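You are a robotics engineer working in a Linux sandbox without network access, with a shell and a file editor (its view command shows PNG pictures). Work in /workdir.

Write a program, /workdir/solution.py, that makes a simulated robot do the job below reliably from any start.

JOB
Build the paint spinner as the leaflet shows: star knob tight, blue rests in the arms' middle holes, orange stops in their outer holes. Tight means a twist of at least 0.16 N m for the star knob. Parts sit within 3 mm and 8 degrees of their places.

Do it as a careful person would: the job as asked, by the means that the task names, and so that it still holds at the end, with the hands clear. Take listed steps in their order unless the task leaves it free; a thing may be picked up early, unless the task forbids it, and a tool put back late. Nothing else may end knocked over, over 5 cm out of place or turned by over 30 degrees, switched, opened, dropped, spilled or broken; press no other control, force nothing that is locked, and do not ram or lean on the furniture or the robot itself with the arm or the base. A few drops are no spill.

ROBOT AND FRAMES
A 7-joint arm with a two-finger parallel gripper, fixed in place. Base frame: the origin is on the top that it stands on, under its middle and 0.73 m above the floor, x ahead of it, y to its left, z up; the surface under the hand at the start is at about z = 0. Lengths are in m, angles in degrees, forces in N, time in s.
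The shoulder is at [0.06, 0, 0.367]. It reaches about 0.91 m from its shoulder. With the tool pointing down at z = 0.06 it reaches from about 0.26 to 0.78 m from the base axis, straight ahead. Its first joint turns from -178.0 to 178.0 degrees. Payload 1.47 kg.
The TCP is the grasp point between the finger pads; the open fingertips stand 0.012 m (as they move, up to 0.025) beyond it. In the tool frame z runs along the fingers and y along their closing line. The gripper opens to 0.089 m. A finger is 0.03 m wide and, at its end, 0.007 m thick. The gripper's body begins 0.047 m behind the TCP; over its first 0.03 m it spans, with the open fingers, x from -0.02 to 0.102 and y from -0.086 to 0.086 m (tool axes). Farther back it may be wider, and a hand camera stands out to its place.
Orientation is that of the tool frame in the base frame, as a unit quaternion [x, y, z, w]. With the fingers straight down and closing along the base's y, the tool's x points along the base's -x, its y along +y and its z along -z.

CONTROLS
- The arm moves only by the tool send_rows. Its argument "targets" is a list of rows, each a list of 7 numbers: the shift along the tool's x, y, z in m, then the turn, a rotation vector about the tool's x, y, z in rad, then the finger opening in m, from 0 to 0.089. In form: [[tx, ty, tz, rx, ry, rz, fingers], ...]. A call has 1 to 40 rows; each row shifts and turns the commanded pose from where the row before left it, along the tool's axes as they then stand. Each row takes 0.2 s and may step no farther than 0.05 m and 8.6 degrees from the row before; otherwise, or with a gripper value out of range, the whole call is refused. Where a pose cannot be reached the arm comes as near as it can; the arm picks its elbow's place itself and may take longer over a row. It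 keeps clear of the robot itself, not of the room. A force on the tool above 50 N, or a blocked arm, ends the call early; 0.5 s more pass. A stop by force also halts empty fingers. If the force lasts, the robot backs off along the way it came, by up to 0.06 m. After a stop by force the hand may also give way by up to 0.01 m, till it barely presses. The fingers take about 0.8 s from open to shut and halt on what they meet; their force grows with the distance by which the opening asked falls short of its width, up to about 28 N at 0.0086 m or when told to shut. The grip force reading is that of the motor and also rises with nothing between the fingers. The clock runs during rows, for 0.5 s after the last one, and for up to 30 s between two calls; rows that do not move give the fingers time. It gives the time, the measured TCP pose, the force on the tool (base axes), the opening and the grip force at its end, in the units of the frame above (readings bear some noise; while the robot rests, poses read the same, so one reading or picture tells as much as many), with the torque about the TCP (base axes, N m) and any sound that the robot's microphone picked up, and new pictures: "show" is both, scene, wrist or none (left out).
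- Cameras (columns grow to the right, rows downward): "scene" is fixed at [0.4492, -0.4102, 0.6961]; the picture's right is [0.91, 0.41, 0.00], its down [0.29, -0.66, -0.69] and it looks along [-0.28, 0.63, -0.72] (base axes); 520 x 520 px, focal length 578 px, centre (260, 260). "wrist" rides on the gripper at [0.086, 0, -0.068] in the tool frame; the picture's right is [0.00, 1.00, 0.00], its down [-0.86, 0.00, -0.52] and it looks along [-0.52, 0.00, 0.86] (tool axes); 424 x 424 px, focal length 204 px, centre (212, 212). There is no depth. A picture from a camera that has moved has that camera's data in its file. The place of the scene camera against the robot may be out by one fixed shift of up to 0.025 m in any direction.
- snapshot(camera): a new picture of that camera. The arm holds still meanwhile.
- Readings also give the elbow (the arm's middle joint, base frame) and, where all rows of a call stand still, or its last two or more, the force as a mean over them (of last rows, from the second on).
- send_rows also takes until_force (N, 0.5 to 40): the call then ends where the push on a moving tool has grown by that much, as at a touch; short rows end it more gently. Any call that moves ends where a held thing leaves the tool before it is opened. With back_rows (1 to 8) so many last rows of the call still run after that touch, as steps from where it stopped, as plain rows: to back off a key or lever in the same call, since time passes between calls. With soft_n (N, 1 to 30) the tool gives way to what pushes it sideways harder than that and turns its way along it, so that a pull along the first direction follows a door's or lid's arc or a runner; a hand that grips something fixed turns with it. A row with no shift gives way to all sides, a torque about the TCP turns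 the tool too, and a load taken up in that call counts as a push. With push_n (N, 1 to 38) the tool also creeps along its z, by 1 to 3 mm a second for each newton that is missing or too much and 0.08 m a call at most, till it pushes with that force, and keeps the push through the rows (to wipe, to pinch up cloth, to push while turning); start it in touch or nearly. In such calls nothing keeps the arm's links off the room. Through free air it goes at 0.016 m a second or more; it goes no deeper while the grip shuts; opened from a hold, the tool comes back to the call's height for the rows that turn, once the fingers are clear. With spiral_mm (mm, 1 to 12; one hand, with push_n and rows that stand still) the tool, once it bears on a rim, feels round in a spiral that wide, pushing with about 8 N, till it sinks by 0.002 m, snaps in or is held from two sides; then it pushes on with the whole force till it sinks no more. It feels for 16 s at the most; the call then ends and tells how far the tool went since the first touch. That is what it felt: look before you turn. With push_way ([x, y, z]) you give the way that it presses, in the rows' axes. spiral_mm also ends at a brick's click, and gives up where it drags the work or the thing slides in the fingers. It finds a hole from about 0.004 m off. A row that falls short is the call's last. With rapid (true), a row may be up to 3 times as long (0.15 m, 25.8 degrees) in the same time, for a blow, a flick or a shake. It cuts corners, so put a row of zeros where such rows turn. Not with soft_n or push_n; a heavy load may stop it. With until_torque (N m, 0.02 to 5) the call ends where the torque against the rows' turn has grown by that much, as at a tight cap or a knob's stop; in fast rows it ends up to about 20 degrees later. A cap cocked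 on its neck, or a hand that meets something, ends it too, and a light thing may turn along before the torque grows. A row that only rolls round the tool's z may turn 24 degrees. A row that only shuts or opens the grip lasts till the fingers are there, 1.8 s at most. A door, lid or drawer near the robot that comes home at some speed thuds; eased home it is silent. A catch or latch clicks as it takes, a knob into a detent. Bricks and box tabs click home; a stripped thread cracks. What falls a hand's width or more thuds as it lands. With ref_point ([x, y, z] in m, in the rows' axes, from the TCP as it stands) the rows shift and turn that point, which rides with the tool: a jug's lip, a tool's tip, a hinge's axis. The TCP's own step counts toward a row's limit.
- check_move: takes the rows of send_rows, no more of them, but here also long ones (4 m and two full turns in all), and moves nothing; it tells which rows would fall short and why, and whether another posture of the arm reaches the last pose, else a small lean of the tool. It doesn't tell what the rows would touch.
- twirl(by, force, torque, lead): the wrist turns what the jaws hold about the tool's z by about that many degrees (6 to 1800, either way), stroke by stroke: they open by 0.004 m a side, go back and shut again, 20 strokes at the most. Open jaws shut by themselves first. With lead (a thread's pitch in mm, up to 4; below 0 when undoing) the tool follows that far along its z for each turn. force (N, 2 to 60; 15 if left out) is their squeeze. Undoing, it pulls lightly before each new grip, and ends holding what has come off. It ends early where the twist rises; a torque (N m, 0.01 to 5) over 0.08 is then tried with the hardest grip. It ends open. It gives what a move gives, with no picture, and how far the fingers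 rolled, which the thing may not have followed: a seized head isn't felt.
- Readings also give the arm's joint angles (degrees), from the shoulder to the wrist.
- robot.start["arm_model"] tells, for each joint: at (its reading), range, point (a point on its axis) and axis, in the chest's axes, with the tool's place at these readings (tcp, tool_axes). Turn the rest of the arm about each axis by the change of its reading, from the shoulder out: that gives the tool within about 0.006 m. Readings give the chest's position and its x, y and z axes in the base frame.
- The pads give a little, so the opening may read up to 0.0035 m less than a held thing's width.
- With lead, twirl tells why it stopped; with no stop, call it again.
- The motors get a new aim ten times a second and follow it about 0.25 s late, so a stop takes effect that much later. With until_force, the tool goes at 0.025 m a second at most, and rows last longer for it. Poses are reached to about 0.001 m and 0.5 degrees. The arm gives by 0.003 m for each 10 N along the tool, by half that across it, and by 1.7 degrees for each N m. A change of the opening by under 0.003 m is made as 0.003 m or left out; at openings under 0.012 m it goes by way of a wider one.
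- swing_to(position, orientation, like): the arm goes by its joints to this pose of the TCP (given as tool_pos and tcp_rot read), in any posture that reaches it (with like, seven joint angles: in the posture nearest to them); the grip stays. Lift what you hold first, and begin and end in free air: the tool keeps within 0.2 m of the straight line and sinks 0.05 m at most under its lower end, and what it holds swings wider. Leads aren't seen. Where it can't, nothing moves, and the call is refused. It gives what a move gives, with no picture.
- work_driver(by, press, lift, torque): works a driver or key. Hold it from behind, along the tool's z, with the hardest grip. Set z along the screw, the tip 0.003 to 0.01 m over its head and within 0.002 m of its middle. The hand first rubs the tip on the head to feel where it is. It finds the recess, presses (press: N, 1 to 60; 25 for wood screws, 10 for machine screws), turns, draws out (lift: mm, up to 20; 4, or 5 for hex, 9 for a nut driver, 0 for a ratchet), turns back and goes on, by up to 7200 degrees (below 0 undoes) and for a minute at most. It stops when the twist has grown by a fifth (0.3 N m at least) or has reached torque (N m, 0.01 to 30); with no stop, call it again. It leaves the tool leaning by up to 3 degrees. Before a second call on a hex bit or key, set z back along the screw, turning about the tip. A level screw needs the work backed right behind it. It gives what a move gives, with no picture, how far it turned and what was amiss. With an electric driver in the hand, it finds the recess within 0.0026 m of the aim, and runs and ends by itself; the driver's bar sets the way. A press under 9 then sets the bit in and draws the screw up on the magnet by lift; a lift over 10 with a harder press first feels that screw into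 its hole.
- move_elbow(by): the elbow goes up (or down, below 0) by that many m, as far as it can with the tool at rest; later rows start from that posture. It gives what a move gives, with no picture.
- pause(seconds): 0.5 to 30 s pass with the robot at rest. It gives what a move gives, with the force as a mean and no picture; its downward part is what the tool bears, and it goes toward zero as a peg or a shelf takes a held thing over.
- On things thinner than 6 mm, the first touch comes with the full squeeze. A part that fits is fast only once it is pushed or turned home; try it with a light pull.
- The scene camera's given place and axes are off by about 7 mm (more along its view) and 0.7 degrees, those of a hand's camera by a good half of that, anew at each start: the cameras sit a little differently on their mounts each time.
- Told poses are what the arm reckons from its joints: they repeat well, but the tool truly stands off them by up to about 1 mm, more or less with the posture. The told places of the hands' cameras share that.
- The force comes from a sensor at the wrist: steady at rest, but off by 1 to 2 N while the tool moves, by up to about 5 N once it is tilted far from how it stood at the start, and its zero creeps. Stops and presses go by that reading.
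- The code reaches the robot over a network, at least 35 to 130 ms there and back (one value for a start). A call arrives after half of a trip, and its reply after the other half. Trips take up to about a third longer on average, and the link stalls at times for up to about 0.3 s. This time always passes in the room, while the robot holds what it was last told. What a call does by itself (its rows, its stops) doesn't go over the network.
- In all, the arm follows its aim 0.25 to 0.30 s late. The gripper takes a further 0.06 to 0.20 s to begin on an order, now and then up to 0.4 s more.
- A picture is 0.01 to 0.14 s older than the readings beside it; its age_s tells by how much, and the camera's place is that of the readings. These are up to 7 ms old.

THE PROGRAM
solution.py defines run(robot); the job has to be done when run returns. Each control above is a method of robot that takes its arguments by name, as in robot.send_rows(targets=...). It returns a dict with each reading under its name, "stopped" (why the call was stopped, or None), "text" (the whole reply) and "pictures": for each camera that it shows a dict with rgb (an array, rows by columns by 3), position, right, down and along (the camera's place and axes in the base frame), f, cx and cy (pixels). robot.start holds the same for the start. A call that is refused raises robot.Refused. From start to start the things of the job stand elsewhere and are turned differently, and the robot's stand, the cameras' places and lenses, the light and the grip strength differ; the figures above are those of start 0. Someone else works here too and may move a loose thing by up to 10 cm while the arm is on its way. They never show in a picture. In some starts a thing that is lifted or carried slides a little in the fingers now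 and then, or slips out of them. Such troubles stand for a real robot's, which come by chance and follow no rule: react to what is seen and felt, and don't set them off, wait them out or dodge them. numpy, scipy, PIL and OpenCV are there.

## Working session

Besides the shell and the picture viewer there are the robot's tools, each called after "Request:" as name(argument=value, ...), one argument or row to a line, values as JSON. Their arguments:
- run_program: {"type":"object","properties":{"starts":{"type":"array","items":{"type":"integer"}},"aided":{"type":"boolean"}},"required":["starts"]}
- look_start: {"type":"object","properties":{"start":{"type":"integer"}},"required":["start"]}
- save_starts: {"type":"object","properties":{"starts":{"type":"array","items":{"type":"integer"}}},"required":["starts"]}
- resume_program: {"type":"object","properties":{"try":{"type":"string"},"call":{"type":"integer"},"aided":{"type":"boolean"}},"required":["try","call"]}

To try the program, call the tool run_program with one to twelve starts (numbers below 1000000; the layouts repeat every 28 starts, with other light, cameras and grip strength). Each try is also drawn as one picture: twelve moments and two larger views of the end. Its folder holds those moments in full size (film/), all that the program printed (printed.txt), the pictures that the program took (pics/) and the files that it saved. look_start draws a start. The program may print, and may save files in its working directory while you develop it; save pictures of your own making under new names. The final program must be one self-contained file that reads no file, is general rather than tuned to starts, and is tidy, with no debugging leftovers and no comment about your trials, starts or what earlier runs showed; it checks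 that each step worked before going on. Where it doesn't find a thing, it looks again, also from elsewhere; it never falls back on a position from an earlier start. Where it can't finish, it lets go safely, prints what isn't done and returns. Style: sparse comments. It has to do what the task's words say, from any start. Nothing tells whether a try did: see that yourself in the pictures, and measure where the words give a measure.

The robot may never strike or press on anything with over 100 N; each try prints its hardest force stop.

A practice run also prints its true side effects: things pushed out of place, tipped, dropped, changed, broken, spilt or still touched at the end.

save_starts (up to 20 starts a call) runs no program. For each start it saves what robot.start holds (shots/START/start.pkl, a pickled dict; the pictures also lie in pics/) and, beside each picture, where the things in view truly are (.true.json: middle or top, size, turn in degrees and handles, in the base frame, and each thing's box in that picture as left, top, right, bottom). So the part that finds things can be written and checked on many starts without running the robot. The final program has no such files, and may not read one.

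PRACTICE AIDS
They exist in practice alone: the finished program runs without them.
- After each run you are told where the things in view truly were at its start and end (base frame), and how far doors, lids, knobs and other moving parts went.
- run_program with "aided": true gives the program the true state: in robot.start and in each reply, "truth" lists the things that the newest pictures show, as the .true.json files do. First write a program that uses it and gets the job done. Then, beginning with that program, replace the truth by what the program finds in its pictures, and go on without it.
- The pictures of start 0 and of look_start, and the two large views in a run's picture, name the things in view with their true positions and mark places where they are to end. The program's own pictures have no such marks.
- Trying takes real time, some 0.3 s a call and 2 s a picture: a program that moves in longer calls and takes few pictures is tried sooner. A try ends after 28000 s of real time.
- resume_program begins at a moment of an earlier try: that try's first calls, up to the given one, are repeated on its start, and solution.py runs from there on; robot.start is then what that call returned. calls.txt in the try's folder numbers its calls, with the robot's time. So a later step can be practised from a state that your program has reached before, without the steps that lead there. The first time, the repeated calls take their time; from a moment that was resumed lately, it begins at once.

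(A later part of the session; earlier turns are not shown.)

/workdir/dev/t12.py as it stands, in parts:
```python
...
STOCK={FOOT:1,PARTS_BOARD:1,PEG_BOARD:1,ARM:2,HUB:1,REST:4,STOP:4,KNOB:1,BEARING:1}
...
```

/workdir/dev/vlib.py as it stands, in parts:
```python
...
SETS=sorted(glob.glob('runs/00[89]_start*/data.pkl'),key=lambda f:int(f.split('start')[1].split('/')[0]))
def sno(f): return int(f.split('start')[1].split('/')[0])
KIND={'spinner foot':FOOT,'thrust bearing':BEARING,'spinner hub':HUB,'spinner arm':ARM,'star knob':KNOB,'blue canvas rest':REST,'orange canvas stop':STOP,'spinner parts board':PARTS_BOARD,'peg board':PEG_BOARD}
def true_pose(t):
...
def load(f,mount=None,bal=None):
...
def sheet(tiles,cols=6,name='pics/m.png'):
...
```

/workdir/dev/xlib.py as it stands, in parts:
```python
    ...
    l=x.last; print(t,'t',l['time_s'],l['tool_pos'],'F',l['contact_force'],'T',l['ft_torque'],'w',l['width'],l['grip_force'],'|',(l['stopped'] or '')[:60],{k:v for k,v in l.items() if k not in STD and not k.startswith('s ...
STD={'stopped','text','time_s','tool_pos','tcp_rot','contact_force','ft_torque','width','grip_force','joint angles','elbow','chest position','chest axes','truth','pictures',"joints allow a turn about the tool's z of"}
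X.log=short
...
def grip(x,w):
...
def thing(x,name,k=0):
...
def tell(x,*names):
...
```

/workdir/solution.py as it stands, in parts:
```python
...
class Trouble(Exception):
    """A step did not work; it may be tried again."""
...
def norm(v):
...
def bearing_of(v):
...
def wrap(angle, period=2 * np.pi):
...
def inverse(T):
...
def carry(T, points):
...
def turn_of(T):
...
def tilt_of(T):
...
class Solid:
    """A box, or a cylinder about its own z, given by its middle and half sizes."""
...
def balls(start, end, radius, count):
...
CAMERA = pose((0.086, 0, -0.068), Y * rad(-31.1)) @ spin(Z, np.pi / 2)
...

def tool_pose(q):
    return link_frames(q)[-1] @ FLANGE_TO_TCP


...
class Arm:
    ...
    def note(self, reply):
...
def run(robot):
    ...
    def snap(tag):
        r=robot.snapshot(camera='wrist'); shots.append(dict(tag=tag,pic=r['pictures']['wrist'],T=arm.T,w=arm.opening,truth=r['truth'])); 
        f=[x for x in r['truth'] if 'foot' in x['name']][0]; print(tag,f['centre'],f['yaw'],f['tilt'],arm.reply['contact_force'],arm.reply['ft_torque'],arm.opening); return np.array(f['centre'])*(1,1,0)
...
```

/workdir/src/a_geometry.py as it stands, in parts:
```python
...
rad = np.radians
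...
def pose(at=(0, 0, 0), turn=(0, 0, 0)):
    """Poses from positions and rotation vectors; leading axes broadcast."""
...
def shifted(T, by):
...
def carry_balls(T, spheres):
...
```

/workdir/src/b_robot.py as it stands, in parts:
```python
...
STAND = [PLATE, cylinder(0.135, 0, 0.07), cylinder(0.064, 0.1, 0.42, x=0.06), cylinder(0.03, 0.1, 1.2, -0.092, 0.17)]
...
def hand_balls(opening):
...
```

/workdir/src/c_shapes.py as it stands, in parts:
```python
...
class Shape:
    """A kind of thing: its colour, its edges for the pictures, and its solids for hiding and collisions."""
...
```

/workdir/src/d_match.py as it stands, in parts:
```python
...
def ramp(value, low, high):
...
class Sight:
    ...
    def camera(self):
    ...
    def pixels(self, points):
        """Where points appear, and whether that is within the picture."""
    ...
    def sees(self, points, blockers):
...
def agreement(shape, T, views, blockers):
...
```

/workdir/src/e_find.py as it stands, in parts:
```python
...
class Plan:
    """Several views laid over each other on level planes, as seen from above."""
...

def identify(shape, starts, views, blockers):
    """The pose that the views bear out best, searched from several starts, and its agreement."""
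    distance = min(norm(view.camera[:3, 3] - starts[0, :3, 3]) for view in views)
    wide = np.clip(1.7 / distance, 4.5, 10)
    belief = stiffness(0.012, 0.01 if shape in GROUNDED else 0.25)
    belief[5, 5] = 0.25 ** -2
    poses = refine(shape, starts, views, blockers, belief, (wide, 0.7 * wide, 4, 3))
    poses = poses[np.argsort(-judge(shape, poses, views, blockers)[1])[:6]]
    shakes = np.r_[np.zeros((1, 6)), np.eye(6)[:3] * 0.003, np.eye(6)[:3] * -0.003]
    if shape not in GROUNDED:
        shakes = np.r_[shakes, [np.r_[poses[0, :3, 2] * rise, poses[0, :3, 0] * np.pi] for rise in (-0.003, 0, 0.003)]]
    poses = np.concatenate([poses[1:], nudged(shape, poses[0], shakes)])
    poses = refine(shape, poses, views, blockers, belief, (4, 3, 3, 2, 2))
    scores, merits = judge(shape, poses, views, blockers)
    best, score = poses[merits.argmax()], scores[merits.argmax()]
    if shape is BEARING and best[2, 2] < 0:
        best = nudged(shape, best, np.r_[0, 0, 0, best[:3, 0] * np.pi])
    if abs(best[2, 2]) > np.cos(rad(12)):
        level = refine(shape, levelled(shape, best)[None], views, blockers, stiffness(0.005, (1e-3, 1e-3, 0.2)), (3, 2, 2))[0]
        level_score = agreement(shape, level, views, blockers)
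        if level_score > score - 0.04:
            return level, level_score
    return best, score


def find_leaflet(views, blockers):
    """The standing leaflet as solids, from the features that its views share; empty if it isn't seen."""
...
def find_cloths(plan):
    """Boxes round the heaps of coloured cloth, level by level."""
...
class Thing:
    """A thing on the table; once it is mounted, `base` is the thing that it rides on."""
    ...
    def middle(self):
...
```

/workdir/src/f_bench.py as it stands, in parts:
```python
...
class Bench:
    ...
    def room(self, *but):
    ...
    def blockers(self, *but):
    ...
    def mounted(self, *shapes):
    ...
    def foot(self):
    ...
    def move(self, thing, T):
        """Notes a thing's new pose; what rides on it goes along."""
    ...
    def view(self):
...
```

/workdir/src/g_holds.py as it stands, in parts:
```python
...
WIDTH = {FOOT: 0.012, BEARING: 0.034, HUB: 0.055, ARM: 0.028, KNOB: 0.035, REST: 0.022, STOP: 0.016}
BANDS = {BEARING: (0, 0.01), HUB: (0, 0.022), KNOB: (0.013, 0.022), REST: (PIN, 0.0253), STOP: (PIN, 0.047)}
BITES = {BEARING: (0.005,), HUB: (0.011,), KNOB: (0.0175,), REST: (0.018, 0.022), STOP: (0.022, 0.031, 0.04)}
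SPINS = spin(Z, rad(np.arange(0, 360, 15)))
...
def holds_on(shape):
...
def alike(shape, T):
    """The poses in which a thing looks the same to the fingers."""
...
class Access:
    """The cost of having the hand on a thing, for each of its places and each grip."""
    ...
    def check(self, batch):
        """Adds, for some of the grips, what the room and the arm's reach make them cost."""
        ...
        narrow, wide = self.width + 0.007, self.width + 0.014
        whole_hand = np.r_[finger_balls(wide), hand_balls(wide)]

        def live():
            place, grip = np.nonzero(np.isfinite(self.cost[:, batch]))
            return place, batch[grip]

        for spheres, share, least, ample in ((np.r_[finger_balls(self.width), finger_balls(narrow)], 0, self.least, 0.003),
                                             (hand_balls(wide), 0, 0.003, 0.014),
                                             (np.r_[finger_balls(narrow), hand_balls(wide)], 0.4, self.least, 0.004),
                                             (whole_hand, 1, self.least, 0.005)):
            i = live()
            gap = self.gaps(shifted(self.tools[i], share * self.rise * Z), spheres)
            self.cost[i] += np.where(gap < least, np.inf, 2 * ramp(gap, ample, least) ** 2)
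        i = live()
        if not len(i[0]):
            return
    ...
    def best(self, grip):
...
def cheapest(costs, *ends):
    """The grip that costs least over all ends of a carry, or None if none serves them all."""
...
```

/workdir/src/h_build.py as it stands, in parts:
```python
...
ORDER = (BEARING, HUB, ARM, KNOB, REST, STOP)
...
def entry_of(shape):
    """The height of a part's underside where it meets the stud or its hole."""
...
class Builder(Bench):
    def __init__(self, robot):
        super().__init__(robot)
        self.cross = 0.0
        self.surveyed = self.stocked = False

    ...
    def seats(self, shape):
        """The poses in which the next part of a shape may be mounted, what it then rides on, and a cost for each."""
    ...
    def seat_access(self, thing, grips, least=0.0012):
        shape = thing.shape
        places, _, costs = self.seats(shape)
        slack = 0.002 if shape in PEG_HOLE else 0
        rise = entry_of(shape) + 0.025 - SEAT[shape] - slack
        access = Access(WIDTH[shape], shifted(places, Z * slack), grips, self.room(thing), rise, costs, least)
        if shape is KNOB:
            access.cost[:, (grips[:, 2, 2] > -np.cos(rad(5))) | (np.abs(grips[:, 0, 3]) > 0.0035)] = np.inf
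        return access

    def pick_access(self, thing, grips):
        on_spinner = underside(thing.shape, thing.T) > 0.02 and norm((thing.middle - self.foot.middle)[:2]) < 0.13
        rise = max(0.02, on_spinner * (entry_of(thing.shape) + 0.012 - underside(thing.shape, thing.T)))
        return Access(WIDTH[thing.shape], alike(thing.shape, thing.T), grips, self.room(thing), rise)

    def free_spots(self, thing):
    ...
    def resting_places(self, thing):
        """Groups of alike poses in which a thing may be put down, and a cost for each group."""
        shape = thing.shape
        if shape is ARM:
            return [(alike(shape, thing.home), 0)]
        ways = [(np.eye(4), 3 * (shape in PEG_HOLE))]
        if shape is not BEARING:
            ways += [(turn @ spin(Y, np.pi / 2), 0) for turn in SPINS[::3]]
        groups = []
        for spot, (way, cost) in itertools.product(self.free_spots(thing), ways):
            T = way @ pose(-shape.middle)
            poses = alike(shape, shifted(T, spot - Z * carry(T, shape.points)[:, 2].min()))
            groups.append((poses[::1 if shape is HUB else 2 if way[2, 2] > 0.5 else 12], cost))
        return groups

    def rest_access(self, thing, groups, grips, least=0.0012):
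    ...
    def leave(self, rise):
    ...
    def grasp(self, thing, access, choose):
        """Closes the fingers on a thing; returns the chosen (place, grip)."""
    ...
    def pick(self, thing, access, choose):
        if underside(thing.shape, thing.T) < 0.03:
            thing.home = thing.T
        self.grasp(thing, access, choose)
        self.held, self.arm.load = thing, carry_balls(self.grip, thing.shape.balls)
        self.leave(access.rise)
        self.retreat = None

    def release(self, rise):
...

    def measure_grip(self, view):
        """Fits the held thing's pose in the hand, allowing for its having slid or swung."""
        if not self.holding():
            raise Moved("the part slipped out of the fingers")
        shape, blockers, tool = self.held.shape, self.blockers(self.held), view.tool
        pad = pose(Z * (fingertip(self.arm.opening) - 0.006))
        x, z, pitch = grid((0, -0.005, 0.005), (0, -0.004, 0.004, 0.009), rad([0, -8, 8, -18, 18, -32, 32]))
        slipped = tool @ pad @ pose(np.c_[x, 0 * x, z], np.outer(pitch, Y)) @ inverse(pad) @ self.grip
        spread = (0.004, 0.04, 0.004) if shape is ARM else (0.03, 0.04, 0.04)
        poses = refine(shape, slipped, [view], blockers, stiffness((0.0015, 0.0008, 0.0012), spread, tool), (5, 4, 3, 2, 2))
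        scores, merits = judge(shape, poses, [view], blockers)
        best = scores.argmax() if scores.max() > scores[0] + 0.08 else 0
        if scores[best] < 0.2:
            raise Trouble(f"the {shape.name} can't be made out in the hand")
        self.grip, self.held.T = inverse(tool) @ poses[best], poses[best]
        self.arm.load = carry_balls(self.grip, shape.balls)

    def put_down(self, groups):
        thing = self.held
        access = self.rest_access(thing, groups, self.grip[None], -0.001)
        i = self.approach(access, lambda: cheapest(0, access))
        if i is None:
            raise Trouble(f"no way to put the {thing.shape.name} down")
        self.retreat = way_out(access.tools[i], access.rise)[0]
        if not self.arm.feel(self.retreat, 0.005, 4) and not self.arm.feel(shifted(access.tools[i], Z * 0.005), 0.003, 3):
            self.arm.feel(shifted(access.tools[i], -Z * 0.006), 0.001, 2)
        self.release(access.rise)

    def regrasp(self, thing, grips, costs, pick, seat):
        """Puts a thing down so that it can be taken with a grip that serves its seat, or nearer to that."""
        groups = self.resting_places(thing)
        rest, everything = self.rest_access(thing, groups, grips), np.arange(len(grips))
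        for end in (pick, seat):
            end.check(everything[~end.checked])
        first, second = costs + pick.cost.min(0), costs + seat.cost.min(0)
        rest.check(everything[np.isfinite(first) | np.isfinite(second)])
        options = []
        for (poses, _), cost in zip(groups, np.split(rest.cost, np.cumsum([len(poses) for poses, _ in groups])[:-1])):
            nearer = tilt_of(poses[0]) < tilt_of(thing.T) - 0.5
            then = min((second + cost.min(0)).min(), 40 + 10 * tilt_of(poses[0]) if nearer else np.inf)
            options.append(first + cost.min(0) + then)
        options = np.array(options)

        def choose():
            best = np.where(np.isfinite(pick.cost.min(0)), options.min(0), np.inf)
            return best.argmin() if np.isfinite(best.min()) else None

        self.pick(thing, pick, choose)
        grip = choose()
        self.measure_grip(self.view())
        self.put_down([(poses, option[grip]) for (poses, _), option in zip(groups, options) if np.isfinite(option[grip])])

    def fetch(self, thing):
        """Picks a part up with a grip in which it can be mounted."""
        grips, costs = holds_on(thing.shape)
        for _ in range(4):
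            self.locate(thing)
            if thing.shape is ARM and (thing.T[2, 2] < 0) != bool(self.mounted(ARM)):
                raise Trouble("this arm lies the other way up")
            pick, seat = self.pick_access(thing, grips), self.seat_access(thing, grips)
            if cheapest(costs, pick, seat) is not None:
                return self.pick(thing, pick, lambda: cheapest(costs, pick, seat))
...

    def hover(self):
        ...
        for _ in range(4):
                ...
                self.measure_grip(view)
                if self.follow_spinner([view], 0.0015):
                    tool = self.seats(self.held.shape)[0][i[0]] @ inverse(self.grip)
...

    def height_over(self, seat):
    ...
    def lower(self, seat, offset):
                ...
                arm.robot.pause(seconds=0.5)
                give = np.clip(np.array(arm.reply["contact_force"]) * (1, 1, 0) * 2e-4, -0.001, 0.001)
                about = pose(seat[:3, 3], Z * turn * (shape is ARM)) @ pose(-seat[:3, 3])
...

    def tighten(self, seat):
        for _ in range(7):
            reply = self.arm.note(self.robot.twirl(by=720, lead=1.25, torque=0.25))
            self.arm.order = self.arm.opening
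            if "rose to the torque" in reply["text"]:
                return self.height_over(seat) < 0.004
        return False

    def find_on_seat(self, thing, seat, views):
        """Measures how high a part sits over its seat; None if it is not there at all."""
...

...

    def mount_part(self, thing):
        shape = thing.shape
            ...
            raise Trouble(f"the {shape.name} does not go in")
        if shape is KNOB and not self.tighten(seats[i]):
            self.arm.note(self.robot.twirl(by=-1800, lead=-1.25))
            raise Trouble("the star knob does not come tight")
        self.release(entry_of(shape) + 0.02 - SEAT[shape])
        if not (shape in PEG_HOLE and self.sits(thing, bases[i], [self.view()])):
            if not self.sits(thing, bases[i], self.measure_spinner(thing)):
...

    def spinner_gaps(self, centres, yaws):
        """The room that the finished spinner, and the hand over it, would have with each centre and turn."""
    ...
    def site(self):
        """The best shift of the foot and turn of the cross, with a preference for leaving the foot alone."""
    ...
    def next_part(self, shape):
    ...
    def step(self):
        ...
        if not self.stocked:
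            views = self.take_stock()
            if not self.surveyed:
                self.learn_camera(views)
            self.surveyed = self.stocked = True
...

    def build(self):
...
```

```bash
cd /workdir && python3 - <<'E'
s=open('src/h_build.py').read()
s=s.replace('''    def tighten(self, seat):
        for _ in range(7):
            reply = self.arm.note(self.robot.twirl(by=720, lead=1.25, torque=0.25))
            self.arm.order = self.arm.opening
            if "rose to the torque" in reply["text"]:
                return self.height_over(seat) < 0.004
        return False
''','''    def tighten(self):
        for _ in range(7):
            reply = self.arm.note(self.robot.twirl(by=720, lead=1.25, torque=0.25))
            self.arm.order = self.arm.opening
            if "rose to the torque" in reply["text"]:
                return True
        return False
''')
s=s.replace('''        if shape is KNOB and not self.tighten(seats[i]):
            self.arm.note(self.robot.twirl(by=-1800, lead=-1.25))
            raise Trouble("the star knob does not come tight")
        self.release(entry_of(shape) + 0.02 - SEAT[shape])
''','''        tight = shape is not KNOB or self.tighten()
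        self.release(entry_of(shape) + 0.02 - SEAT[shape])
        if not tight:
            raise Trouble("the star knob does not come tight")
''')
open('src/h_build.py','w').write(s)
E
cat > dev/hook.py <<'E'


# ================================================================ development only
import pickle, time, copy, os
np.set_printoptions(precision=1, suppress=True, linewidth=200)
KIND={'spinner foot':FOOT,'thrust bearing':BEARING,'spinner hub':HUB,'spinner arm':ARM,'star knob':KNOB,'blue canvas rest':REST,'orange canvas stop':STOP,'spinner parts board':PARTS_BOARD,'peg board':PEG_BOARD}
SHAPES={s.name:s for s in KIND.values()}
Shape.__reduce__=lambda s:(SHAPES.get,(s.name,))
class Proxy:
    def __init__(s,robot):
        s.r=robot; s.start=robot.start; s.Refused=robot.Refused; s.n=0; s.log=[]; s.truth=robot.start.get('truth') or []; s.t=0
    def __getattr__(s,name):
        f=getattr(s.r,name)
        def call(**k):
            s.n+=1
            try: r=f(**k)
            except s.Refused as e:
                print('   REFUSED',s.n,name,str(e)[:150]); s.log.append((name,k,str(e))); raise
            if name=='snapshot': s.truth=r.get('truth') or []
            s.t=r.get('time_s',s.t)
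            keep=dict(r)
            if r.get('pictures'): keep['pictures']={c:{**p,'rgb':cv2.imencode('.png',p['rgb'])[1]} for c,p in r['pictures'].items()}
            s.log.append((name,k,keep))
            if r.get('stopped') and (VERBOSE or 'changed by as much' not in r['stopped']): print('   stop',s.n,name,r['stopped'][:90],r.get('contact_force'),r.get('tool_pos'))
            if name=='twirl': print('   twirl',r['tool_pos'],r['width'],r['text'].split('chest axes')[1].split('\n',1)[-1].replace('\n','; ')[:200])
            return r
        return call
VERBOSE=True
def err(b,th,T=None):
    T=th.T if T is None else T
    m=carry(T,th.shape.middle[None])[0]
    c=[t for t in b.robot.truth if KIND.get(t['name']) is th.shape]
    if not c: return f'at {m*1000} tilt {np.degrees(tilt_of(T)):.0f}'
    t=min(c,key=lambda t:norm(np.array(t['centre'])-m))
    out=f"err {(m-t['centre'])*1000} tilt {np.degrees(tilt_of(T)):.0f}/{t['tilt']}"
    if th.shape in (ARM,HUB): out+=f" yaw {wrap(np.degrees(bearing_of(T[:3,0]))-t['yaw'],360/th.shape.turns):.1f}"
    return out+f" true {np.array(t['centre'])*1000}"
def say(b,*a): print(f'[{b.robot.n} {b.robot.t:.0f}s cpu{time.process_time():.0f}]',*a,flush=True)
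def after(cls,name,tell):
    f=getattr(cls,name)
    def g(self,*a,**k):
        r=f(self,*a,**k); tell(self,r,*a,**k); return r
    setattr(cls,name,g)
def hold_text(b):
    T=b.arm.T; g=b.grip
    return f"tool az {np.degrees(bearing_of(T[:3,0])):.0f} lean {np.degrees(np.arcsin(T[2,0])):.0f} side {np.degrees(np.arcsin(T[2,1])):.0f} grip {g[:3,3]*1000} pitch {np.degrees(np.arctan2(g[0,2],-g[2,2])):.1f} w {b.arm.opening}"
after(Bench,'take_stock',lambda b,r:say(b,'stock',{s.name[:6]:len(b.all(s)) for s in STOCK if len(b.all(s))!=STOCK[s]},'leaflet',len(b.leaflet),'cloths',len(b.cloths)))
after(Bench,'learn_camera',lambda b,r,*a:say(b,'camera',(inverse(CAMERA)@b.mount)[:3,3]*1000,np.degrees(turn_of(inverse(CAMERA)@b.mount))))
after(Bench,'identify',lambda b,r,th,v:say(b,' identify',th.shape.name,len(v),f'{r[1]:.2f}',err(b,th,r[0])))
after(Bench,'confirm',lambda b,r,th:say(b,' confirm',err(b,th)))
after(Bench,'follow_spinner',lambda b,r,v,s:say(b,' spinner',len(v),r,'|'.join(err(b,t).split(' true')[0] for t in [b.foot]+(b.mounted(ARM) or b.mounted(HUB)))))
after(Builder,'grasp',lambda b,r,th,*a:say(b,' grasp',th.shape.name,hold_text(b)))
after(Builder,'measure_grip',lambda b,r,v:say(b,' in hand',f'{agreement(b.held.shape,b.held.T,[v],b.blockers(b.held)):.2f}',err(b,b.held).split(' true')[0],hold_text(b)))
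after(Builder,'lower',lambda b,r,seat,off:say(b,' lower',r,f'{b.height_over(seat)*1000:.1f}',b.arm.reply['contact_force'],off*1000))
after(Builder,'find_on_seat',lambda b,r,th,seat,v:say(b,' seat',th.shape.name,None if r is None else round(r*1000,1),f'{agreement(th.shape,th.T,v,b.blockers(th)):.2f}',err(b,th)))
after(Builder,'site',lambda b,r:norm(r[0])>0.001 and say(b,' site',r[0]*1000,round(np.degrees(r[1]))))
after(Builder,'put_down',lambda b,r,*a:say(b,' put down',hold_text(b)))
after(Builder,'mount_part',lambda b,r,th:say(b,'MOUNTED',th.shape.name))
STATE=('mount','balance','things','leaflet','cloths','held','grip','surveys','cross','surveyed','stocked')
STATES={}
_step=Builder.step
def step(b):
    STATES[b.robot.n]=pickle.dumps({k:(None if getattr(b,k) is UNSEEN else [(t.shape.name,t.T,b.things.index(t.base) if t.base else None,t.home,t.tries) for t in b.things] if k=='things' else [(s.T,s.half,s.round) for s in getattr(b,k)] if k in('leaflet','cloths') else getattr(b,k)) for k in STATE if k!='held'})
    if b.robot.n>STOP_AT: raise KeyboardInterrupt
    return _step(b)
Builder.step=step
def restore(b,blob):
    d=pickle.loads(blob)
    for k,v in d.items():
        if k=='things':
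            b.things=[Thing(SHAPES[n],T) for n,T,*_ in v]
            for t,(n,T,base,home,tries) in zip(b.things,v): t.base,t.home,t.tries=None if base is None else b.things[base],home,tries
        elif k in('leaflet','cloths'): setattr(b,k,UNSEEN if v is None else [Solid(*s) for s in v])
        else: setattr(b,k,v)
RESUME=None; STOP_AT=3000
def run(robot):
    p=Proxy(robot)
    if RESUME:
        old=pickle.load(open(f'/workdir/runs/{RESUME[0]}/rec.pkl','rb'))
        last=[r for n,k,r in old['log'][:RESUME[1]] if isinstance(r,dict) and 'tool_pos' in r][-1]
        p.start={**last,'pictures':old['start']['pictures']}; p.n=RESUME[1]; p.log=old['log'][:p.n]
    b=Builder(p)
    if RESUME: restore(b,old['states'][RESUME[1]]); b.arm.order=b.arm.opening
    try: b.build()
    except KeyboardInterrupt: pass
    finally:
        pickle.dump(dict(start=dict(p.start),log=p.log,states=STATES),open('rec.pkl','wb'))
        say(b,'END pictures',sum(n=='snapshot' for n,_,_ in p.log))
E
cat > dev/mk.sh <<'E'
#!/bin/bash
# dev build: mk.sh [extra python line]
cd /workdir; cat src/*.py dev/hook.py > solution.py; echo "$1" >> solution.py; python3 -c "import ast;ast.parse(open('solution.py').read())"
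E
chmod +x dev/mk.sh; dev/mk.sh
cat > dev/t20.py <<'E'
exec(open('dev/vlib.py').read())
for sh in ORDER:
    g,c=holds_on(sh); print(sh.name,len(g),c.min(),c.max(), sh.balls.shape)
print(pickle.load(open('dev/stock0.pkl','rb')).__class__)
E
export OMP_NUM_THREADS=1 OPENBLAS_NUM_THREADS=1; python3 dev/t20.py; cat dev/t12.py
```

```text
bearing 292 1.6666666666666665 4.597183098591549 (1, 4)
hub 1872 1.0843108504398826 3.591919191919193 (2, 4)
arm 120 0.0 3.937758040957278 (13, 4)
star knob 296 1.8067632850241546 4.845861240987794 (2, 4)
blue rest 569 1.268008731506185 4.2754327505454635 (2, 4)
orange stop 944 0.9923195084485407 3.82857142857143 (2, 4)
<class 'list'>
exec(open('dev/vlib.py').read())
STOCK={FOOT:1,PARTS_BOARD:1,PEG_BOARD:1,ARM:2,HUB:1,REST:4,STOP:4,KNOB:1,BEARING:1}
def err(f,m): e=inverse(MOUNTS[f])@m; return f"{e[:3,3]*1000} {np.degrees(turn_of(e))}"
for f in SETS[eval(sys.argv[1])]:
    d=load(f,CAMERA); vs=[s['view'] for s in d['shots'][:8]]; t0=time.time()
    L=STAND+find_leaflet(vs,STAND); plan=Plan(vs,L); things=[]; out=[]
    for sh,n in STOCK.items():
        if sh is HUB:
            calibrate(d['mount'],things,vs,L,(5,4,3,3,2,2)); plan=Plan(vs,L)
        new=discover(sh,plan,things,L,n); o=[]
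        for th in new:
            t=min((t for t in d['truth'].values() if KIND.get(t['name']) is sh),key=lambda t:norm(th.middle-t['centre'])); e=norm(th.middle-t['centre']); dt=np.degrees(tilt_of(th.T))-t['tilt']
            o.append(f"{agreement(sh,th.T,vs,L+solids_of(things))*100:.0f}/{e*1000:.0f}{'' if e<0.012 else 'X'}{f'({dt:.0f})' if abs(dt)>12 else ''}")
        things+=new; out.append(sh.name.split()[-1][:4]+' '+' '.join(o+['MISS']*(n-len(new))))
    print(sno(f),err(f,d['mount']),' | '.join(out),f'{time.time()-t0:.0f}s',flush=True)
    pickle.dump([(t.shape.name,t.T) for t in things],open(f'dev/stock{sno(f)}.pkl','wb'))
```

```bash
cd /workdir && cat > dev/t21.py <<'E'
# planner dry run on saved stocks
exec(open('dev/vlib.py').read())
np.set_printoptions(precision=0)
SH={s.name:s for s in KIND.values()}
class R: start=pickle.load(open('shots/0/start.pkl','rb'))
def txt(a,i):
    T=a.tools[i]; return f"az{np.degrees(bearing_of(T[:3,0])):.0f} l{np.degrees(np.arcsin(T[2,0])):.0f} c{a.cost[i]:.1f}"
for f in SETS[eval(sys.argv[1])]:
    b=Builder(R); c=f'dev/room{sno(f)}.pkl'
    if not os.path.exists(c):
        d=load(f); vs=[s['view'] for s in d['shots'][:8]]; L=find_leaflet(vs,STAND); C=find_cloths(Plan(vs,STAND+L))
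        pickle.dump([[(s.T,s.half) for s in x] for x in (L,C)],open(c,'wb'))
    b.leaflet,b.cloths=[[Solid(*s) for s in x] for x in pickle.load(open(c,'rb'))]
    b.things=[Thing(SH[n],T) for n,T in pickle.load(open(f'dev/stock{sno(f)}.pkl','rb'))]
    arms=b.all(ARM)
    if arms[0].T[2,2]*arms[1].T[2,2]>0: arms[1].T=arms[1].T@pose(2*ARM.middle,X*np.pi)
    t0=time.time(); shift,b.cross=b.site(); print('==',sno(f),'foot',b.foot.T[:2,3]*1000,'shift',shift*1000,round(np.degrees(b.cross)),'gap',b.spinner_gaps((b.foot.T[:3,3]+shift)[None],[b.cross])*1000,f'{time.time()-t0:.1f}s')
    b.move(b.foot,shifted(b.foot.T,shift)); print('  again',b.site()[0]*1000)
    while (sh:=b.due()):
        try: th=b.next_part(sh)
        except Moved: print('missing'); break
        t0=time.time(); grips,costs=holds_on(sh); pick,seat=b.pick_access(th,grips),b.seat_access(th,grips)
        k=cheapest(costs,pick,seat)
        if k is None:
            out=[]
            def pk(thing,access,choose):
                k=choose(); out.append('NO PICK' if k is None else txt(access,access.best(k))); 
                if k is None: raise Trouble
                b.grip=grips[k]; b.held=thing
            def pd(groups):
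                a=b.rest_access(th,groups,b.grip[None],-0.001); i=a.best(cheapest(0,a)); th.T=a.places[i[0]]; b.held=None
                out.append(f'-> {th.T[:3,3]*1000} tilt {np.degrees(tilt_of(th.T)):.0f} '+txt(a,i))
            b.pick,b.put_down,b.view,b.measure_grip=pk,pd,lambda:0,lambda v:0
            t=np.degrees(tilt_of(th.T))
            try: b.regrasp(th,grips,costs,pick,seat)
            except Trouble: b.things.remove(th)
            print('  REGRASP',sh.name,f'{t:.0f}',*out,f'{time.time()-t0:.1f}s'); continue
        i=seat.best(k); 
        if len(sys.argv)>2 or costs[k]+pick.cost[pick.best(k)]+seat.cost[i]>6.5: print('  ',sh.name,f'tilt {np.degrees(tilt_of(th.T)):.0f}',f'{costs[k]:.1f}',grips[k][:3,3]*1000,txt(pick,pick.best(k)),'|',txt(seat,i),f'{time.time()-t0:.1f}s')
        P,B,_=b.seats(sh); th.T,th.base=P[i[0]],B[i[0]]
E
export OMP_NUM_THREADS=1 OPENBLAS_NUM_THREADS=1; python3 dev/t21.py "slice(0,1)" v
```

```text
== 0 foot [226. 184.] shift [33. 33.  0.] 60 gap [32.] 0.1s
  again [0. 0. 0.]
   bearing tilt 0 2.3 [ 0. -0. 26.] az90 l-0 c0.9 | az45 l0 c0.5 0.1s
   hub tilt 0 1.1 [-0. -0. 26.] az86 l-0 c0.0 | az45 l0 c0.0 0.1s
   arm tilt 1 0.0 [45. -0. 27.] az56 l-0 c0.1 | az60 l0 c0.0 0.1s
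   arm tilt 178 0.0 [45. -0. 13.] az56 l-0 c0.1 | az-30 l-0 c0.1 0.1s
   star knob tilt 0 1.8 [ 0. -0. 35.] az98 l0 c0.0 | az45 l0 c0.0 0.1s
   blue rest tilt 0 1.8 [ 0. -0. 40.] az-29 l0 c0.0 | az60 l0 c0.0 0.4s
   blue rest tilt 0 1.8 [ 0. -0. 40.] az13 l0 c0.0 | az-30 l0 c0.1 0.3s
   blue rest tilt 0 2.4 [ 0. -0. 42.] az0 l0 c0.0 | az150 l0 c0.1 0.1s
   blue rest tilt 0 2.6 [-5. -0. 42.] az-0 l0 c0.0 | az60 l0 c1.0 0.3s
   orange stop tilt 0 1.0 [ 0. -0. 49.] az-15 l0 c0.0 | az60 l0 c0.0 0.5s
   orange stop tilt 0 1.0 [ 0. -0. 49.] az-0 l-0 c0.0 | az-30 l0 c0.1 0.4s
   orange stop tilt 0 1.0 [ 0. -0. 40.] az1 l0 c0.0 | az150 l0 c0.1 0.3s
   orange stop tilt 0 1.0 [ 8. -0. 48.] az13 l-15 c0.1 | az60 l-15 c0.1 0.2s
```

```bash
cd /workdir && export OMP_NUM_THREADS=1 OPENBLAS_NUM_THREADS=1; (python3 dev/t21.py "slice(1,8)" > /tmp/a.txt 2>&1 & python3 dev/t21.py "slice(8,14)" > /tmp/b.txt 2>&1; wait); cat /tmp/a.txt /tmp/b.txt | grep -v "again \[0. 0. 0.\]"
```

```text
== 2 foot [227. 184.] shift [23. 40.  0.] 65 gap [27.] 0.1s
== 3 foot [ 290. -430.] shift [0. 0. 0.] 0 gap [40.] 0.0s
   blue rest tilt 89 3.7 [31. -0. 28.] az176 l14 c1.2 | az180 l-75 c3.2 0.5s
  REGRASP orange stop 92 az177 l-13 c0.4 -> [ 397. -217.   17.] tilt 90 az-45 l-15 c7.5 14.2s
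== 9 foot [226. 184.] shift [33. 33.  0.] 60 gap [32.] 0.1s
== 11 foot [226. 184.] shift [23. 40.  0.] 65 gap [27.] 0.1s
  REGRASP blue rest 93 az-23 l-12 c0.8 -> [ 80. 437.  20.] tilt 90 az90 l-15 c10.6 4.3s
   blue rest tilt 90 3.7 [31. -0. 28.] az90 l15 c0.1 | az-85 l-75 c3.6 0.5s
== 13 foot [438. -29.] shift [0. 0. 0.] 5 gap [40.] 0.0s
  REGRASP star knob 90 NO PICK 0.5s
missing
== 14 foot [227. 185.] shift [33. 33.  0.] 60 gap [33.] 0.1s
  REGRASP orange stop 100 az-135 l-5 c0.8 -> [ 80. 444.  17.] tilt 90 az90 l-15 c7.7 13.7s
== 16 foot [330. 290.] shift [0. 0. 0.] 0 gap [40.] 0.0s
  REGRASP star knob 180 az-34 l45 c2.1 -> [109. 389.  28.] tilt 90 az45 l-45 c68.1 0.5s
  REGRASP star knob 90 az-135 l-30 c1.5 -> [240. 400.   1.] tilt 0 az-30 l60 c11.6 1.6s
== 17 foot [226. 184.] shift [23. 40.  0.] 65 gap [27.] 0.1s
== 19 foot [226. 184.] shift [33. 33.  0.] 60 gap [32.] 0.1s
  REGRASP star knob 67 az-172 l16 c4.2 -> [ 80. 420.   9.] tilt 0 az60 l-45 c14.7 0.5s
== 20 foot [ 290. -430.] shift [0. 0. 0.] 0 gap [40.] 0.0s
  REGRASP blue rest 99 az-76 l-6 c0.0 -> [ 352. -192.   20.] tilt 90 az-45 l-15 c9.4 4.1s
   blue rest tilt 90 2.8 [27. -0. 27.] az-45 l15 c0.2 | az180 l-75 c4.6 0.4s
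== 22 foot [226. 184.] shift [23. 40.  0.] 65 gap [27.] 0.1s
   orange stop tilt 98 3.1 [-22.  -0.  40.] az-134 l-38 c1.4 | az155 l60 c3.5 0.5s
== 23 foot [227. 184.] shift [23. 40.  0.] 70 gap [19.] 0.1s
  REGRASP arm 31 NO PICK 0.2s
  REGRASP arm 179 NO PICK 0.3s
missing
== 27 foot [226. 188.] shift [12. 44.  0.] 70 gap [24.] 0.1s
  REGRASP hub 180 az-153 l60 c4.0 -> [160. 396.  37.] tilt 90 az90 l-30 c9.6 6.2s
  REGRASP star knob 28 az98 l5 c1.2 -> [100. 400.   9.] tilt 0 az90 l30 c5.7 1.7s
missing
```

```bash
cd /workdir && export OMP_NUM_THREADS=1 OPENBLAS_NUM_THREADS=1; cat > dev/t22.py <<'E'
exec(open('dev/vlib.py').read())
tiles=[]
for s,name in ((13,'knob'),(23,'arm'),(9,'arm'),(23,'hub'),(16,'hub'),(14,'bearing')):
    f=[f for f in SETS if sno(f)==s][0]; d=load(f)
    ts=[t for t in d['truth'].values() if name in t['name'] and 5<t['tilt']<170]; t=ts[0]; c=np.array(t['centre'])
    print(s,t['name'],c,t['yaw'],t['tilt'],t['foot_top_z'],[(u['name'].split()[-1],u['centre'],u['yaw']) for u in d['truth'].values() if u is not t and norm(np.array(u['centre'])-c)<0.11])
    vs=sorted([x['view'] for x in d['shots'] if x['view'].sees(c[None],[])[0]],key=lambda v:norm(v.camera[:3,3]-c))[:2]
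    for v in vs:
        uv=v.pixels(c[None])[0][0]; z=norm(v.camera[:3,3]-c); r=(0.15 if name=='arm' else 0.07)/z*204; k=200/r
        im=cv2.warpAffine(v.fine,np.array([[k,0,200-k*uv[0]],[0,k,200-k*uv[1]]]),(400,400),flags=cv2.INTER_CUBIC); tiles.append((np.clip(im/255,0,1)**0.7*255).astype('u1'))
sheet(tiles,4)
E
python3 dev/t22.py
```

```text
13 star knob [0.43 0.23 0.02] 137.0 90 [-0.004, 0.038] []
23 spinner arm [0.01 0.45 0.01] -135.0 31 [0.0, 0.026] [('arm', [0.059, 0.373, 0.015], 45.0), ('board', [0.067, 0.364, 0.004], -45.0)]
9 spinner arm [0.   0.44 0.01] -129.0 17 [0.0, 0.027] [('arm', [0.051, 0.356, 0.015], 47.0), ('board', [0.06, 0.348, 0.004], -43.0)]
23 spinner hub [0.21 0.43 0.02] -27.0 14 [-0.002, 0.045] [('knob', [0.163, 0.381, 0.02], -45.0)]
16 spinner hub [0.19 0.33 0.02] -147.0 15 [-0.003, 0.047] [('knob', [0.246, 0.421, 0.012], 176.0), ('board', [0.086, 0.32, 0.004], -3.0)]
14 thrust bearing [0.18 0.45 0.01] 157.0 21 [-0.002, 0.024] [('knob', [0.134, 0.398, 0.02], -44.0)]
```

View /workdir/pics/m.png

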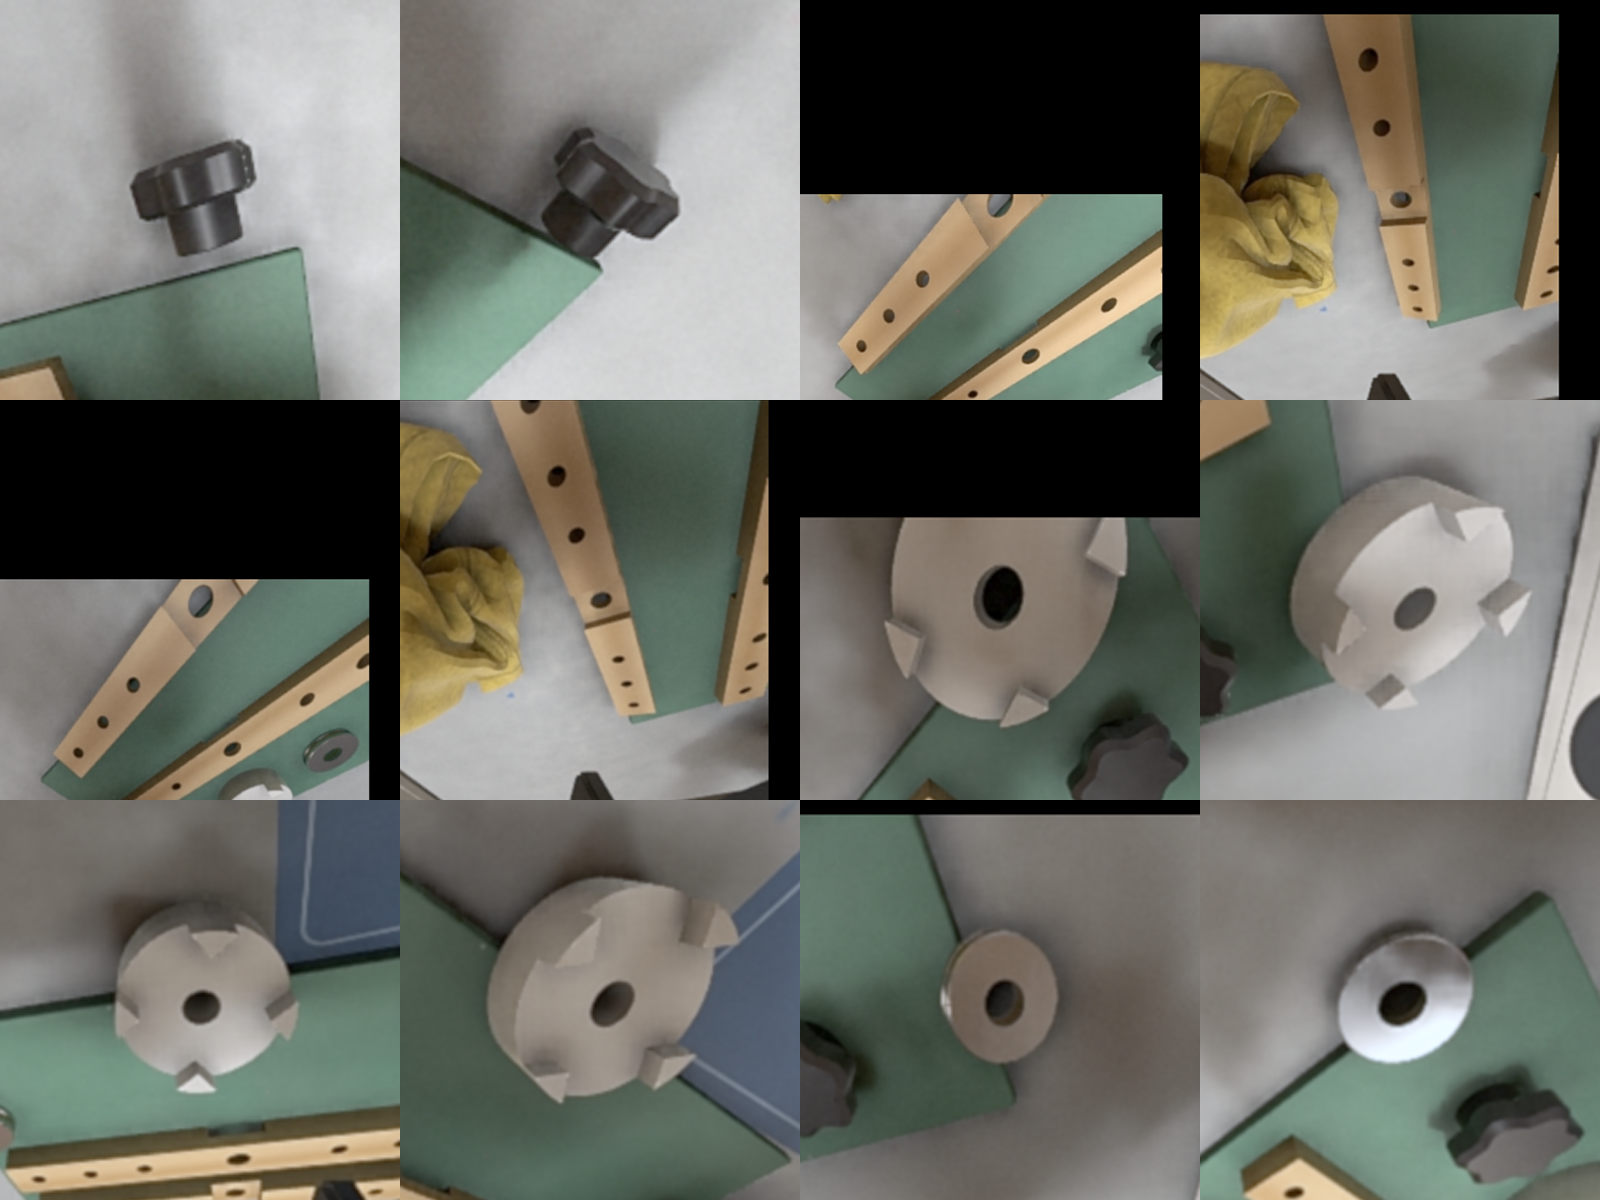

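```bash
cd /workdir && python3 - <<'E'
s=open('src/h_build.py').read()
old=s[s.index("    def regrasp("):s.index("    def fetch(")]
new='''    def regrasp(self, thing, grips, costs, pick, seat):
        """Puts a thing down in the pose from which the fewest and easiest grips lead to its seat."""
        groups = self.resting_places(thing)
        rest = self.rest_access(thing, groups, grips)
        for end in (pick, seat, rest):
            end.check(np.flatnonzero(~end.checked))
        ends = np.cumsum([len(poses) for poses, _ in groups])
        there = np.array([cost.min(0) for cost in np.split(rest.cost, ends[:-1])])
        onward = (there + costs + seat.cost.min(0)).min(1)
        for _ in range(2):
            onward = np.minimum(onward, 5 + (there + costs + (there + onward[:, None]).min(0)).min(1))
        options = there + onward[:, None]
        grip = self.pick(thing, pick, lambda: cheapest(costs + options.min(0), pick))
        self.measure_grip(self.view())
        self.put_down([(poses, cost) for (poses, _), cost in zip(groups, options[:, grip]) if np.isfinite(cost)])

'''
s=s.replace(old,new)
s=s.replace('''        self.grasp(thing, access, choose)
        self.held, self.arm.load = thing, carry_balls(self.grip, thing.shape.balls)
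        self.leave(access.rise)
        self.retreat = None
''','''        _, grip = self.grasp(thing, access, choose)
        self.held, self.arm.load = thing, carry_balls(self.grip, thing.shape.balls)
        self.leave(access.rise)
        self.retreat = None
        return grip
''')
s=s.replace('''        return Access(WIDTH[thing.shape], alike(thing.shape, thing.T), grips, self.room(thing), rise)
''','''        places, costs = alike(thing.shape, thing.T), 0
        if thing.shape is ARM:  # the closing fingers roll it into line
            rolls = np.repeat(rad([0, 8, -8, 16, -16]), 2)
            places = np.tile(places, (5, 1, 1)) @ pose(ARM.middle, np.outer(rolls, X)) @ pose(-ARM.middle)
            costs = 5 * np.abs(rolls)
        return Access(WIDTH[thing.shape], places, grips, self.room(thing), rise, costs)
''')
s=s.replace('''        if shape is KNOB:
            access.cost[:, (grips''','''        access.cost += 10 * ramp(-access.tools[..., 2, 0], 0.5, 0.9)
        if shape is KNOB:
            access.cost[:, (grips''')
open('src/h_build.py','w').write(s)
s=open('src/g_holds.py').read()
s=s.replace("(hand_balls(wide), 0, 0.003, 0.014)","(hand_balls(wide), 0, 0.005, 0.02)")
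s=s.replace("STOP: (0.022, 0.031, 0.04)}","STOP: (0.027, 0.038)}")
open('src/g_holds.py','w').write(s)
s=open('dev/t21.py').read()
s=s.replace("b.grip=grips[k]; b.held=thing","b.grip=grips[k]; b.held=thing; return k")
open('dev/t21.py','w').write(s)
E
export OMP_NUM_THREADS=1 OPENBLAS_NUM_THREADS=1; (python3 dev/t21.py "slice(2,7)" > /tmp/a.txt 2>&1 & python3 dev/t21.py "slice(7,13)" > /tmp/b.txt 2>&1; wait); cat /tmp/a.txt /tmp/b.txt | grep -v "again \[0. 0. 0.\]"; dev/mk.sh
```

```text
== 3 foot [ 290. -430.] shift [0. 0. 0.] 0 gap [40.] 0.1s
   blue rest tilt 89 2.8 [-27.  -0.  27.] az-4 l-14 c1.2 | az30 l75 c4.3 0.4s
  REGRASP orange stop 92 az-3 l13 c0.3 -> [ 363. -183.   17.] tilt 90 az-45 l15 c6.2 12.1s
== 9 foot [226. 184.] shift [33. 33.  0.] 60 gap [32.] 0.1s
== 11 foot [226. 184.] shift [23. 40.  0.] 65 gap [27.] 0.1s
  REGRASP blue rest 93 az153 l11 c1.2 -> [ 80. 403.  20.] tilt 90 az90 l15 c7.9 7.0s
   blue rest tilt 90 2.8 [-27.  -0.  27.] az90 l-15 c0.1 | az155 l75 c4.7 0.4s
== 13 foot [438. -29.] shift [0. 0. 0.] 5 gap [40.] 0.0s
  REGRASP star knob 90 az46 l15 c0.1 -> [311. 191.  28.] tilt 90 az45 l15 c13.4 2.0s
  REGRASP star knob 90 az45 l-30 c0.4 -> [320. 200.   9.] tilt 0 az-90 l60 c9.6 2.2s
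  REGRASP blue rest 136 az-45 l16 c0.7 -> [320. 217.  20.] tilt 90 az90 l-30 c9.1 6.3s
   blue rest tilt 90 2.8 [-27.  -0.  27.] az-90 l-15 c1.1 | az95 l75 c4.2 0.4s
== 14 foot [227. 185.] shift [33. 33.  0.] 60 gap [33.] 0.1s
  REGRASP orange stop 100 az-135 l-5 c1.1 -> [104. 420.  17.] tilt 90 az-0 l-15 c7.2 11.4s
   orange stop tilt 90 2.0 [-37.  -0.  32.] az180 l-15 c0.4 | az150 l75 c4.2 0.4s
== 16 foot [330. 290.] shift [0. 0. 0.] 0 gap [40.] 0.1s
  REGRASP star knob 180 NO PICK 3.3s
missing
== 17 foot [226. 184.] shift [23. 40.  0.] 65 gap [27.] 0.1s
== 19 foot [226. 184.] shift [33. 33.  0.] 60 gap [32.] 0.1s
  REGRASP star knob 67 az-172 l16 c4.8 -> [ 80. 420.   9.] tilt 0 az60 l-45 c7.3 1.9s
== 20 foot [ 290. -430.] shift [0. 0. 0.] 0 gap [40.] 0.0s
  REGRASP blue rest 99 az-76 l-6 c0.5 -> [ 352. -168.   20.] tilt 90 az45 l-15 c8.1 7.5s
   blue rest tilt 90 2.8 [-27.  -0.  27.] az-135 l-15 c0.4 | az30 l75 c4.3 0.3s
== 22 foot [226. 184.] shift [23. 40.  0.] 65 gap [27.] 0.1s
   orange stop tilt 98 2.9 [-26.  -0.  31.] az-134 l-23 c1.0 | az155 l75 c4.6 0.3s
== 23 foot [227. 184.] shift [23. 40.  0.] 70 gap [19.] 0.1s
  REGRASP arm 31 NO PICK 0.3s
  REGRASP arm 179 NO PICK 0.4s
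missing
```

Request:
run_program(
  starts=[0],
  aided=true,
)

```text
start 0: the program ran to its end; ended at 270 s after 197 calls; force stops 0; side effects: none; picture: runs/014_start0/film.png
truly, at the start (base frame, m): spinner foot middle [0.226, 0.184, 0.043], turned -45.0 degrees; spinner hub middle [0.124, 0.365, 0.024], turned 102.0 degrees; spinner arm middle [0.004, 0.406, 0.015], turned 56.0 degrees; spinner arm middle [0.05, 0.375, 0.015], turned 56.0 degrees; blue canvas rest middle [0.354, -0.089, 0.017], turned 137.0 degrees; blue canvas rest middle [0.33, 0.018, 0.027], turned -45.0 degrees; blue canvas rest middle [0.363, 0.052, 0.027], turned -45.0 degrees; blue canvas rest middle [0.482, 0.064, 0.017], turned -54.0 degrees; orange canvas stop middle [0.331, -0.051, 0.034], turned -45.0 degrees; orange canvas stop middle [0.365, -0.017, 0.034], turned -45.0 degrees; orange canvas stop middle [0.399, 0.017, 0.034], turned -45.0 degrees; orange canvas stop middle [0.445, 0.091, 0.024], turned -88.0 degrees; star knob middle [0.229, 0.385, 0.012], turned 83.0 degrees; peg board middle [0.364, 0.018, 0.011], turned -45.0 degrees; red tea towel middle [0.56, -0.097, 0.019], its own corners [[0.561, -0.046, 0.001], [0.475, -0.085, 0.024], [0.479, -0.14, 0.003], [0.655, -0.185, 0.001]], 33% lying open; spinner leaflet middle [0.433, 0.4, 0.133], turned -44.0 degrees
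truly, at the end (base frame, m): spinner foot middle [0.179, 0.117, 0.043], turned -44.0 degrees; spinner hub middle [0.124, 0.365, 0.024], turned 102.0 degrees; spinner arm middle [0.004, 0.406, 0.015], turned 56.0 degrees; spinner arm middle [0.05, 0.375, 0.015], turned 56.0 degrees; blue canvas rest middle [0.354, -0.089, 0.017], turned 137.0 degrees; blue canvas rest middle [0.33, 0.018, 0.027], turned -45.0 degrees; blue canvas rest middle [0.363, 0.052, 0.027], turned -45.0 degrees; blue canvas rest middle [0.482, 0.064, 0.017], turned -54.0 degrees; orange canvas stop middle [0.331, -0.051, 0.034], turned -45.0 degrees; orange canvas stop middle [0.365, -0.017, 0.034], turned -45.0 degrees; orange canvas stop middle [0.399, 0.017, 0.034], turned -45.0 degrees; orange canvas stop middle [0.445, 0.091, 0.024], turned -88.0 degrees; star knob middle [0.229, 0.385, 0.012], turned 83.0 degrees; peg board middle [0.364, 0.018, 0.011], turned -45.0 degrees; spinner leaflet middle [0.433, 0.4, 0.133], turned -44.0 degrees; red tea towel middle [0.56, -0.097, 0.019], its own corners [[0.561, -0.046, 0.001], [0.475, -0.085, 0.024], [0.479, -0.14, 0.003], [0.655, -0.185, 0.001]], 33% lying open
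u46]  site [116.9  67.5   0. ] 80
Trying again: no way to take the foot
[147 218s cpu46]  site [116.9  67.5   0. ] 80
[151 222s cpu46]  spinner 2 True err [-0.1 -0.1  1.1] tilt 0/0
[151 222s cpu46]  site [116.9  67.5   0. ] 80
Trying again: no way to take the foot
[151 222s cpu47]  site [116.9  67.5   0. ] 80
[155 226s cpu47]  spinner 2 True err [-0.3 -0.8  1.4] tilt 0/0
[155 226s cpu47]  site [116.9  67.5   0. ] 80
Trying again: no way to take the foot
[155 226s cpu48]  site [116.9  67.5   0. ] 80
[159 230s cpu48]  spinner 2 True err [-0.1 -0.6  1.1] tilt 0/0
[159 230s cpu48]  site [116.9  67.5   0. ] 80
Trying again: no way to take the foot
[159 230s cpu49]  site [116.9  67.5   0. ] 80
[163 235s cpu49]  spinner 2 True err [-0.1 -0.6  1.2] tilt 0/0
[163 235s cpu49]  site [116.9  67.5   0. ] 80
Trying again: no way to take the foot
[163 235s cpu50]  site [116.9  67.5   0. ] 80
[167 239s cpu50]  spinner 2 True err [ 0.  -0.7  1.2] tilt 0/0
[167 239s cpu50]  site [116.9  67.5   0. ] 80
Trying again: no way to take the foot
[167 239s cpu50]  site [116.9  67.5   0. ] 80
[171 243s cpu51]  spinner 2 True err [-0.2 -0.6  1.1] tilt 0/0
[171 243s cpu51]  site [116.9  67.5   0. ] 80
Trying again: no way to take the foot
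[171 243s cpu51]  site [116.9  67.5   0. ] 80
[175 247s cpu52]  spinner 2 True err [-0.4 -0.8  1.2] tilt 0/0
[175 247s cpu52]  site [116.9  67.5   0. ] 80
Trying again: no way to take the foot
[175 247s cpu52]  site [116.9  67.5   0. ] 80
[179 251s cpu53]  spinner 2 True err [-0.2 -0.9  1.3] tilt 0/0
[179 251s cpu53]  site [116.9  67.5   0. ] 80
Trying again: no way to take the foot
[179 251s cpu53]  site [116.9  67.5   0. ] 80
[183 255s cpu54]  spinner 2 True err [-0.3 -0.5  1.1] tilt 0/0
[183 255s cpu54]  site [116.9  67.5   0. ] 80
Trying again: no way to take the foot
[183 255s cpu54]  site [116.9  67.5   0. ] 80
[187 259s cpu54]  spinner 2 True err [-0.4 -0.4  1.2] tilt 0/0
[187 259s cpu55]  site [116.9  67.5   0. ] 80
Trying again: no way to take the foot
[187 259s cpu55]  site [116.9  67.5   0. ] 80
[191 263s cpu55]  spinner 2 True err [-0.3 -0.7  1.3] tilt 0/0
[191 263s cpu55]  site [116.9  67.5   0. ] 80
Trying again: no way to take the foot
[191 263s cpu56]  site [116.9  67.5   0. ] 80
[195 267s cpu56]  spinner 2 True err [-0.5 -0.6  1. ] tilt 0/0
[195 267s cpu56]  site [116.9  67.5   0. ] 80
Trying again: no way to take the foot
Not mounted: 1 bearing, 1 hub, 2 arm, 1 star knob, 4 blue rest, 4 orange stop.
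[197 270s cpu57] END pictures 80
```

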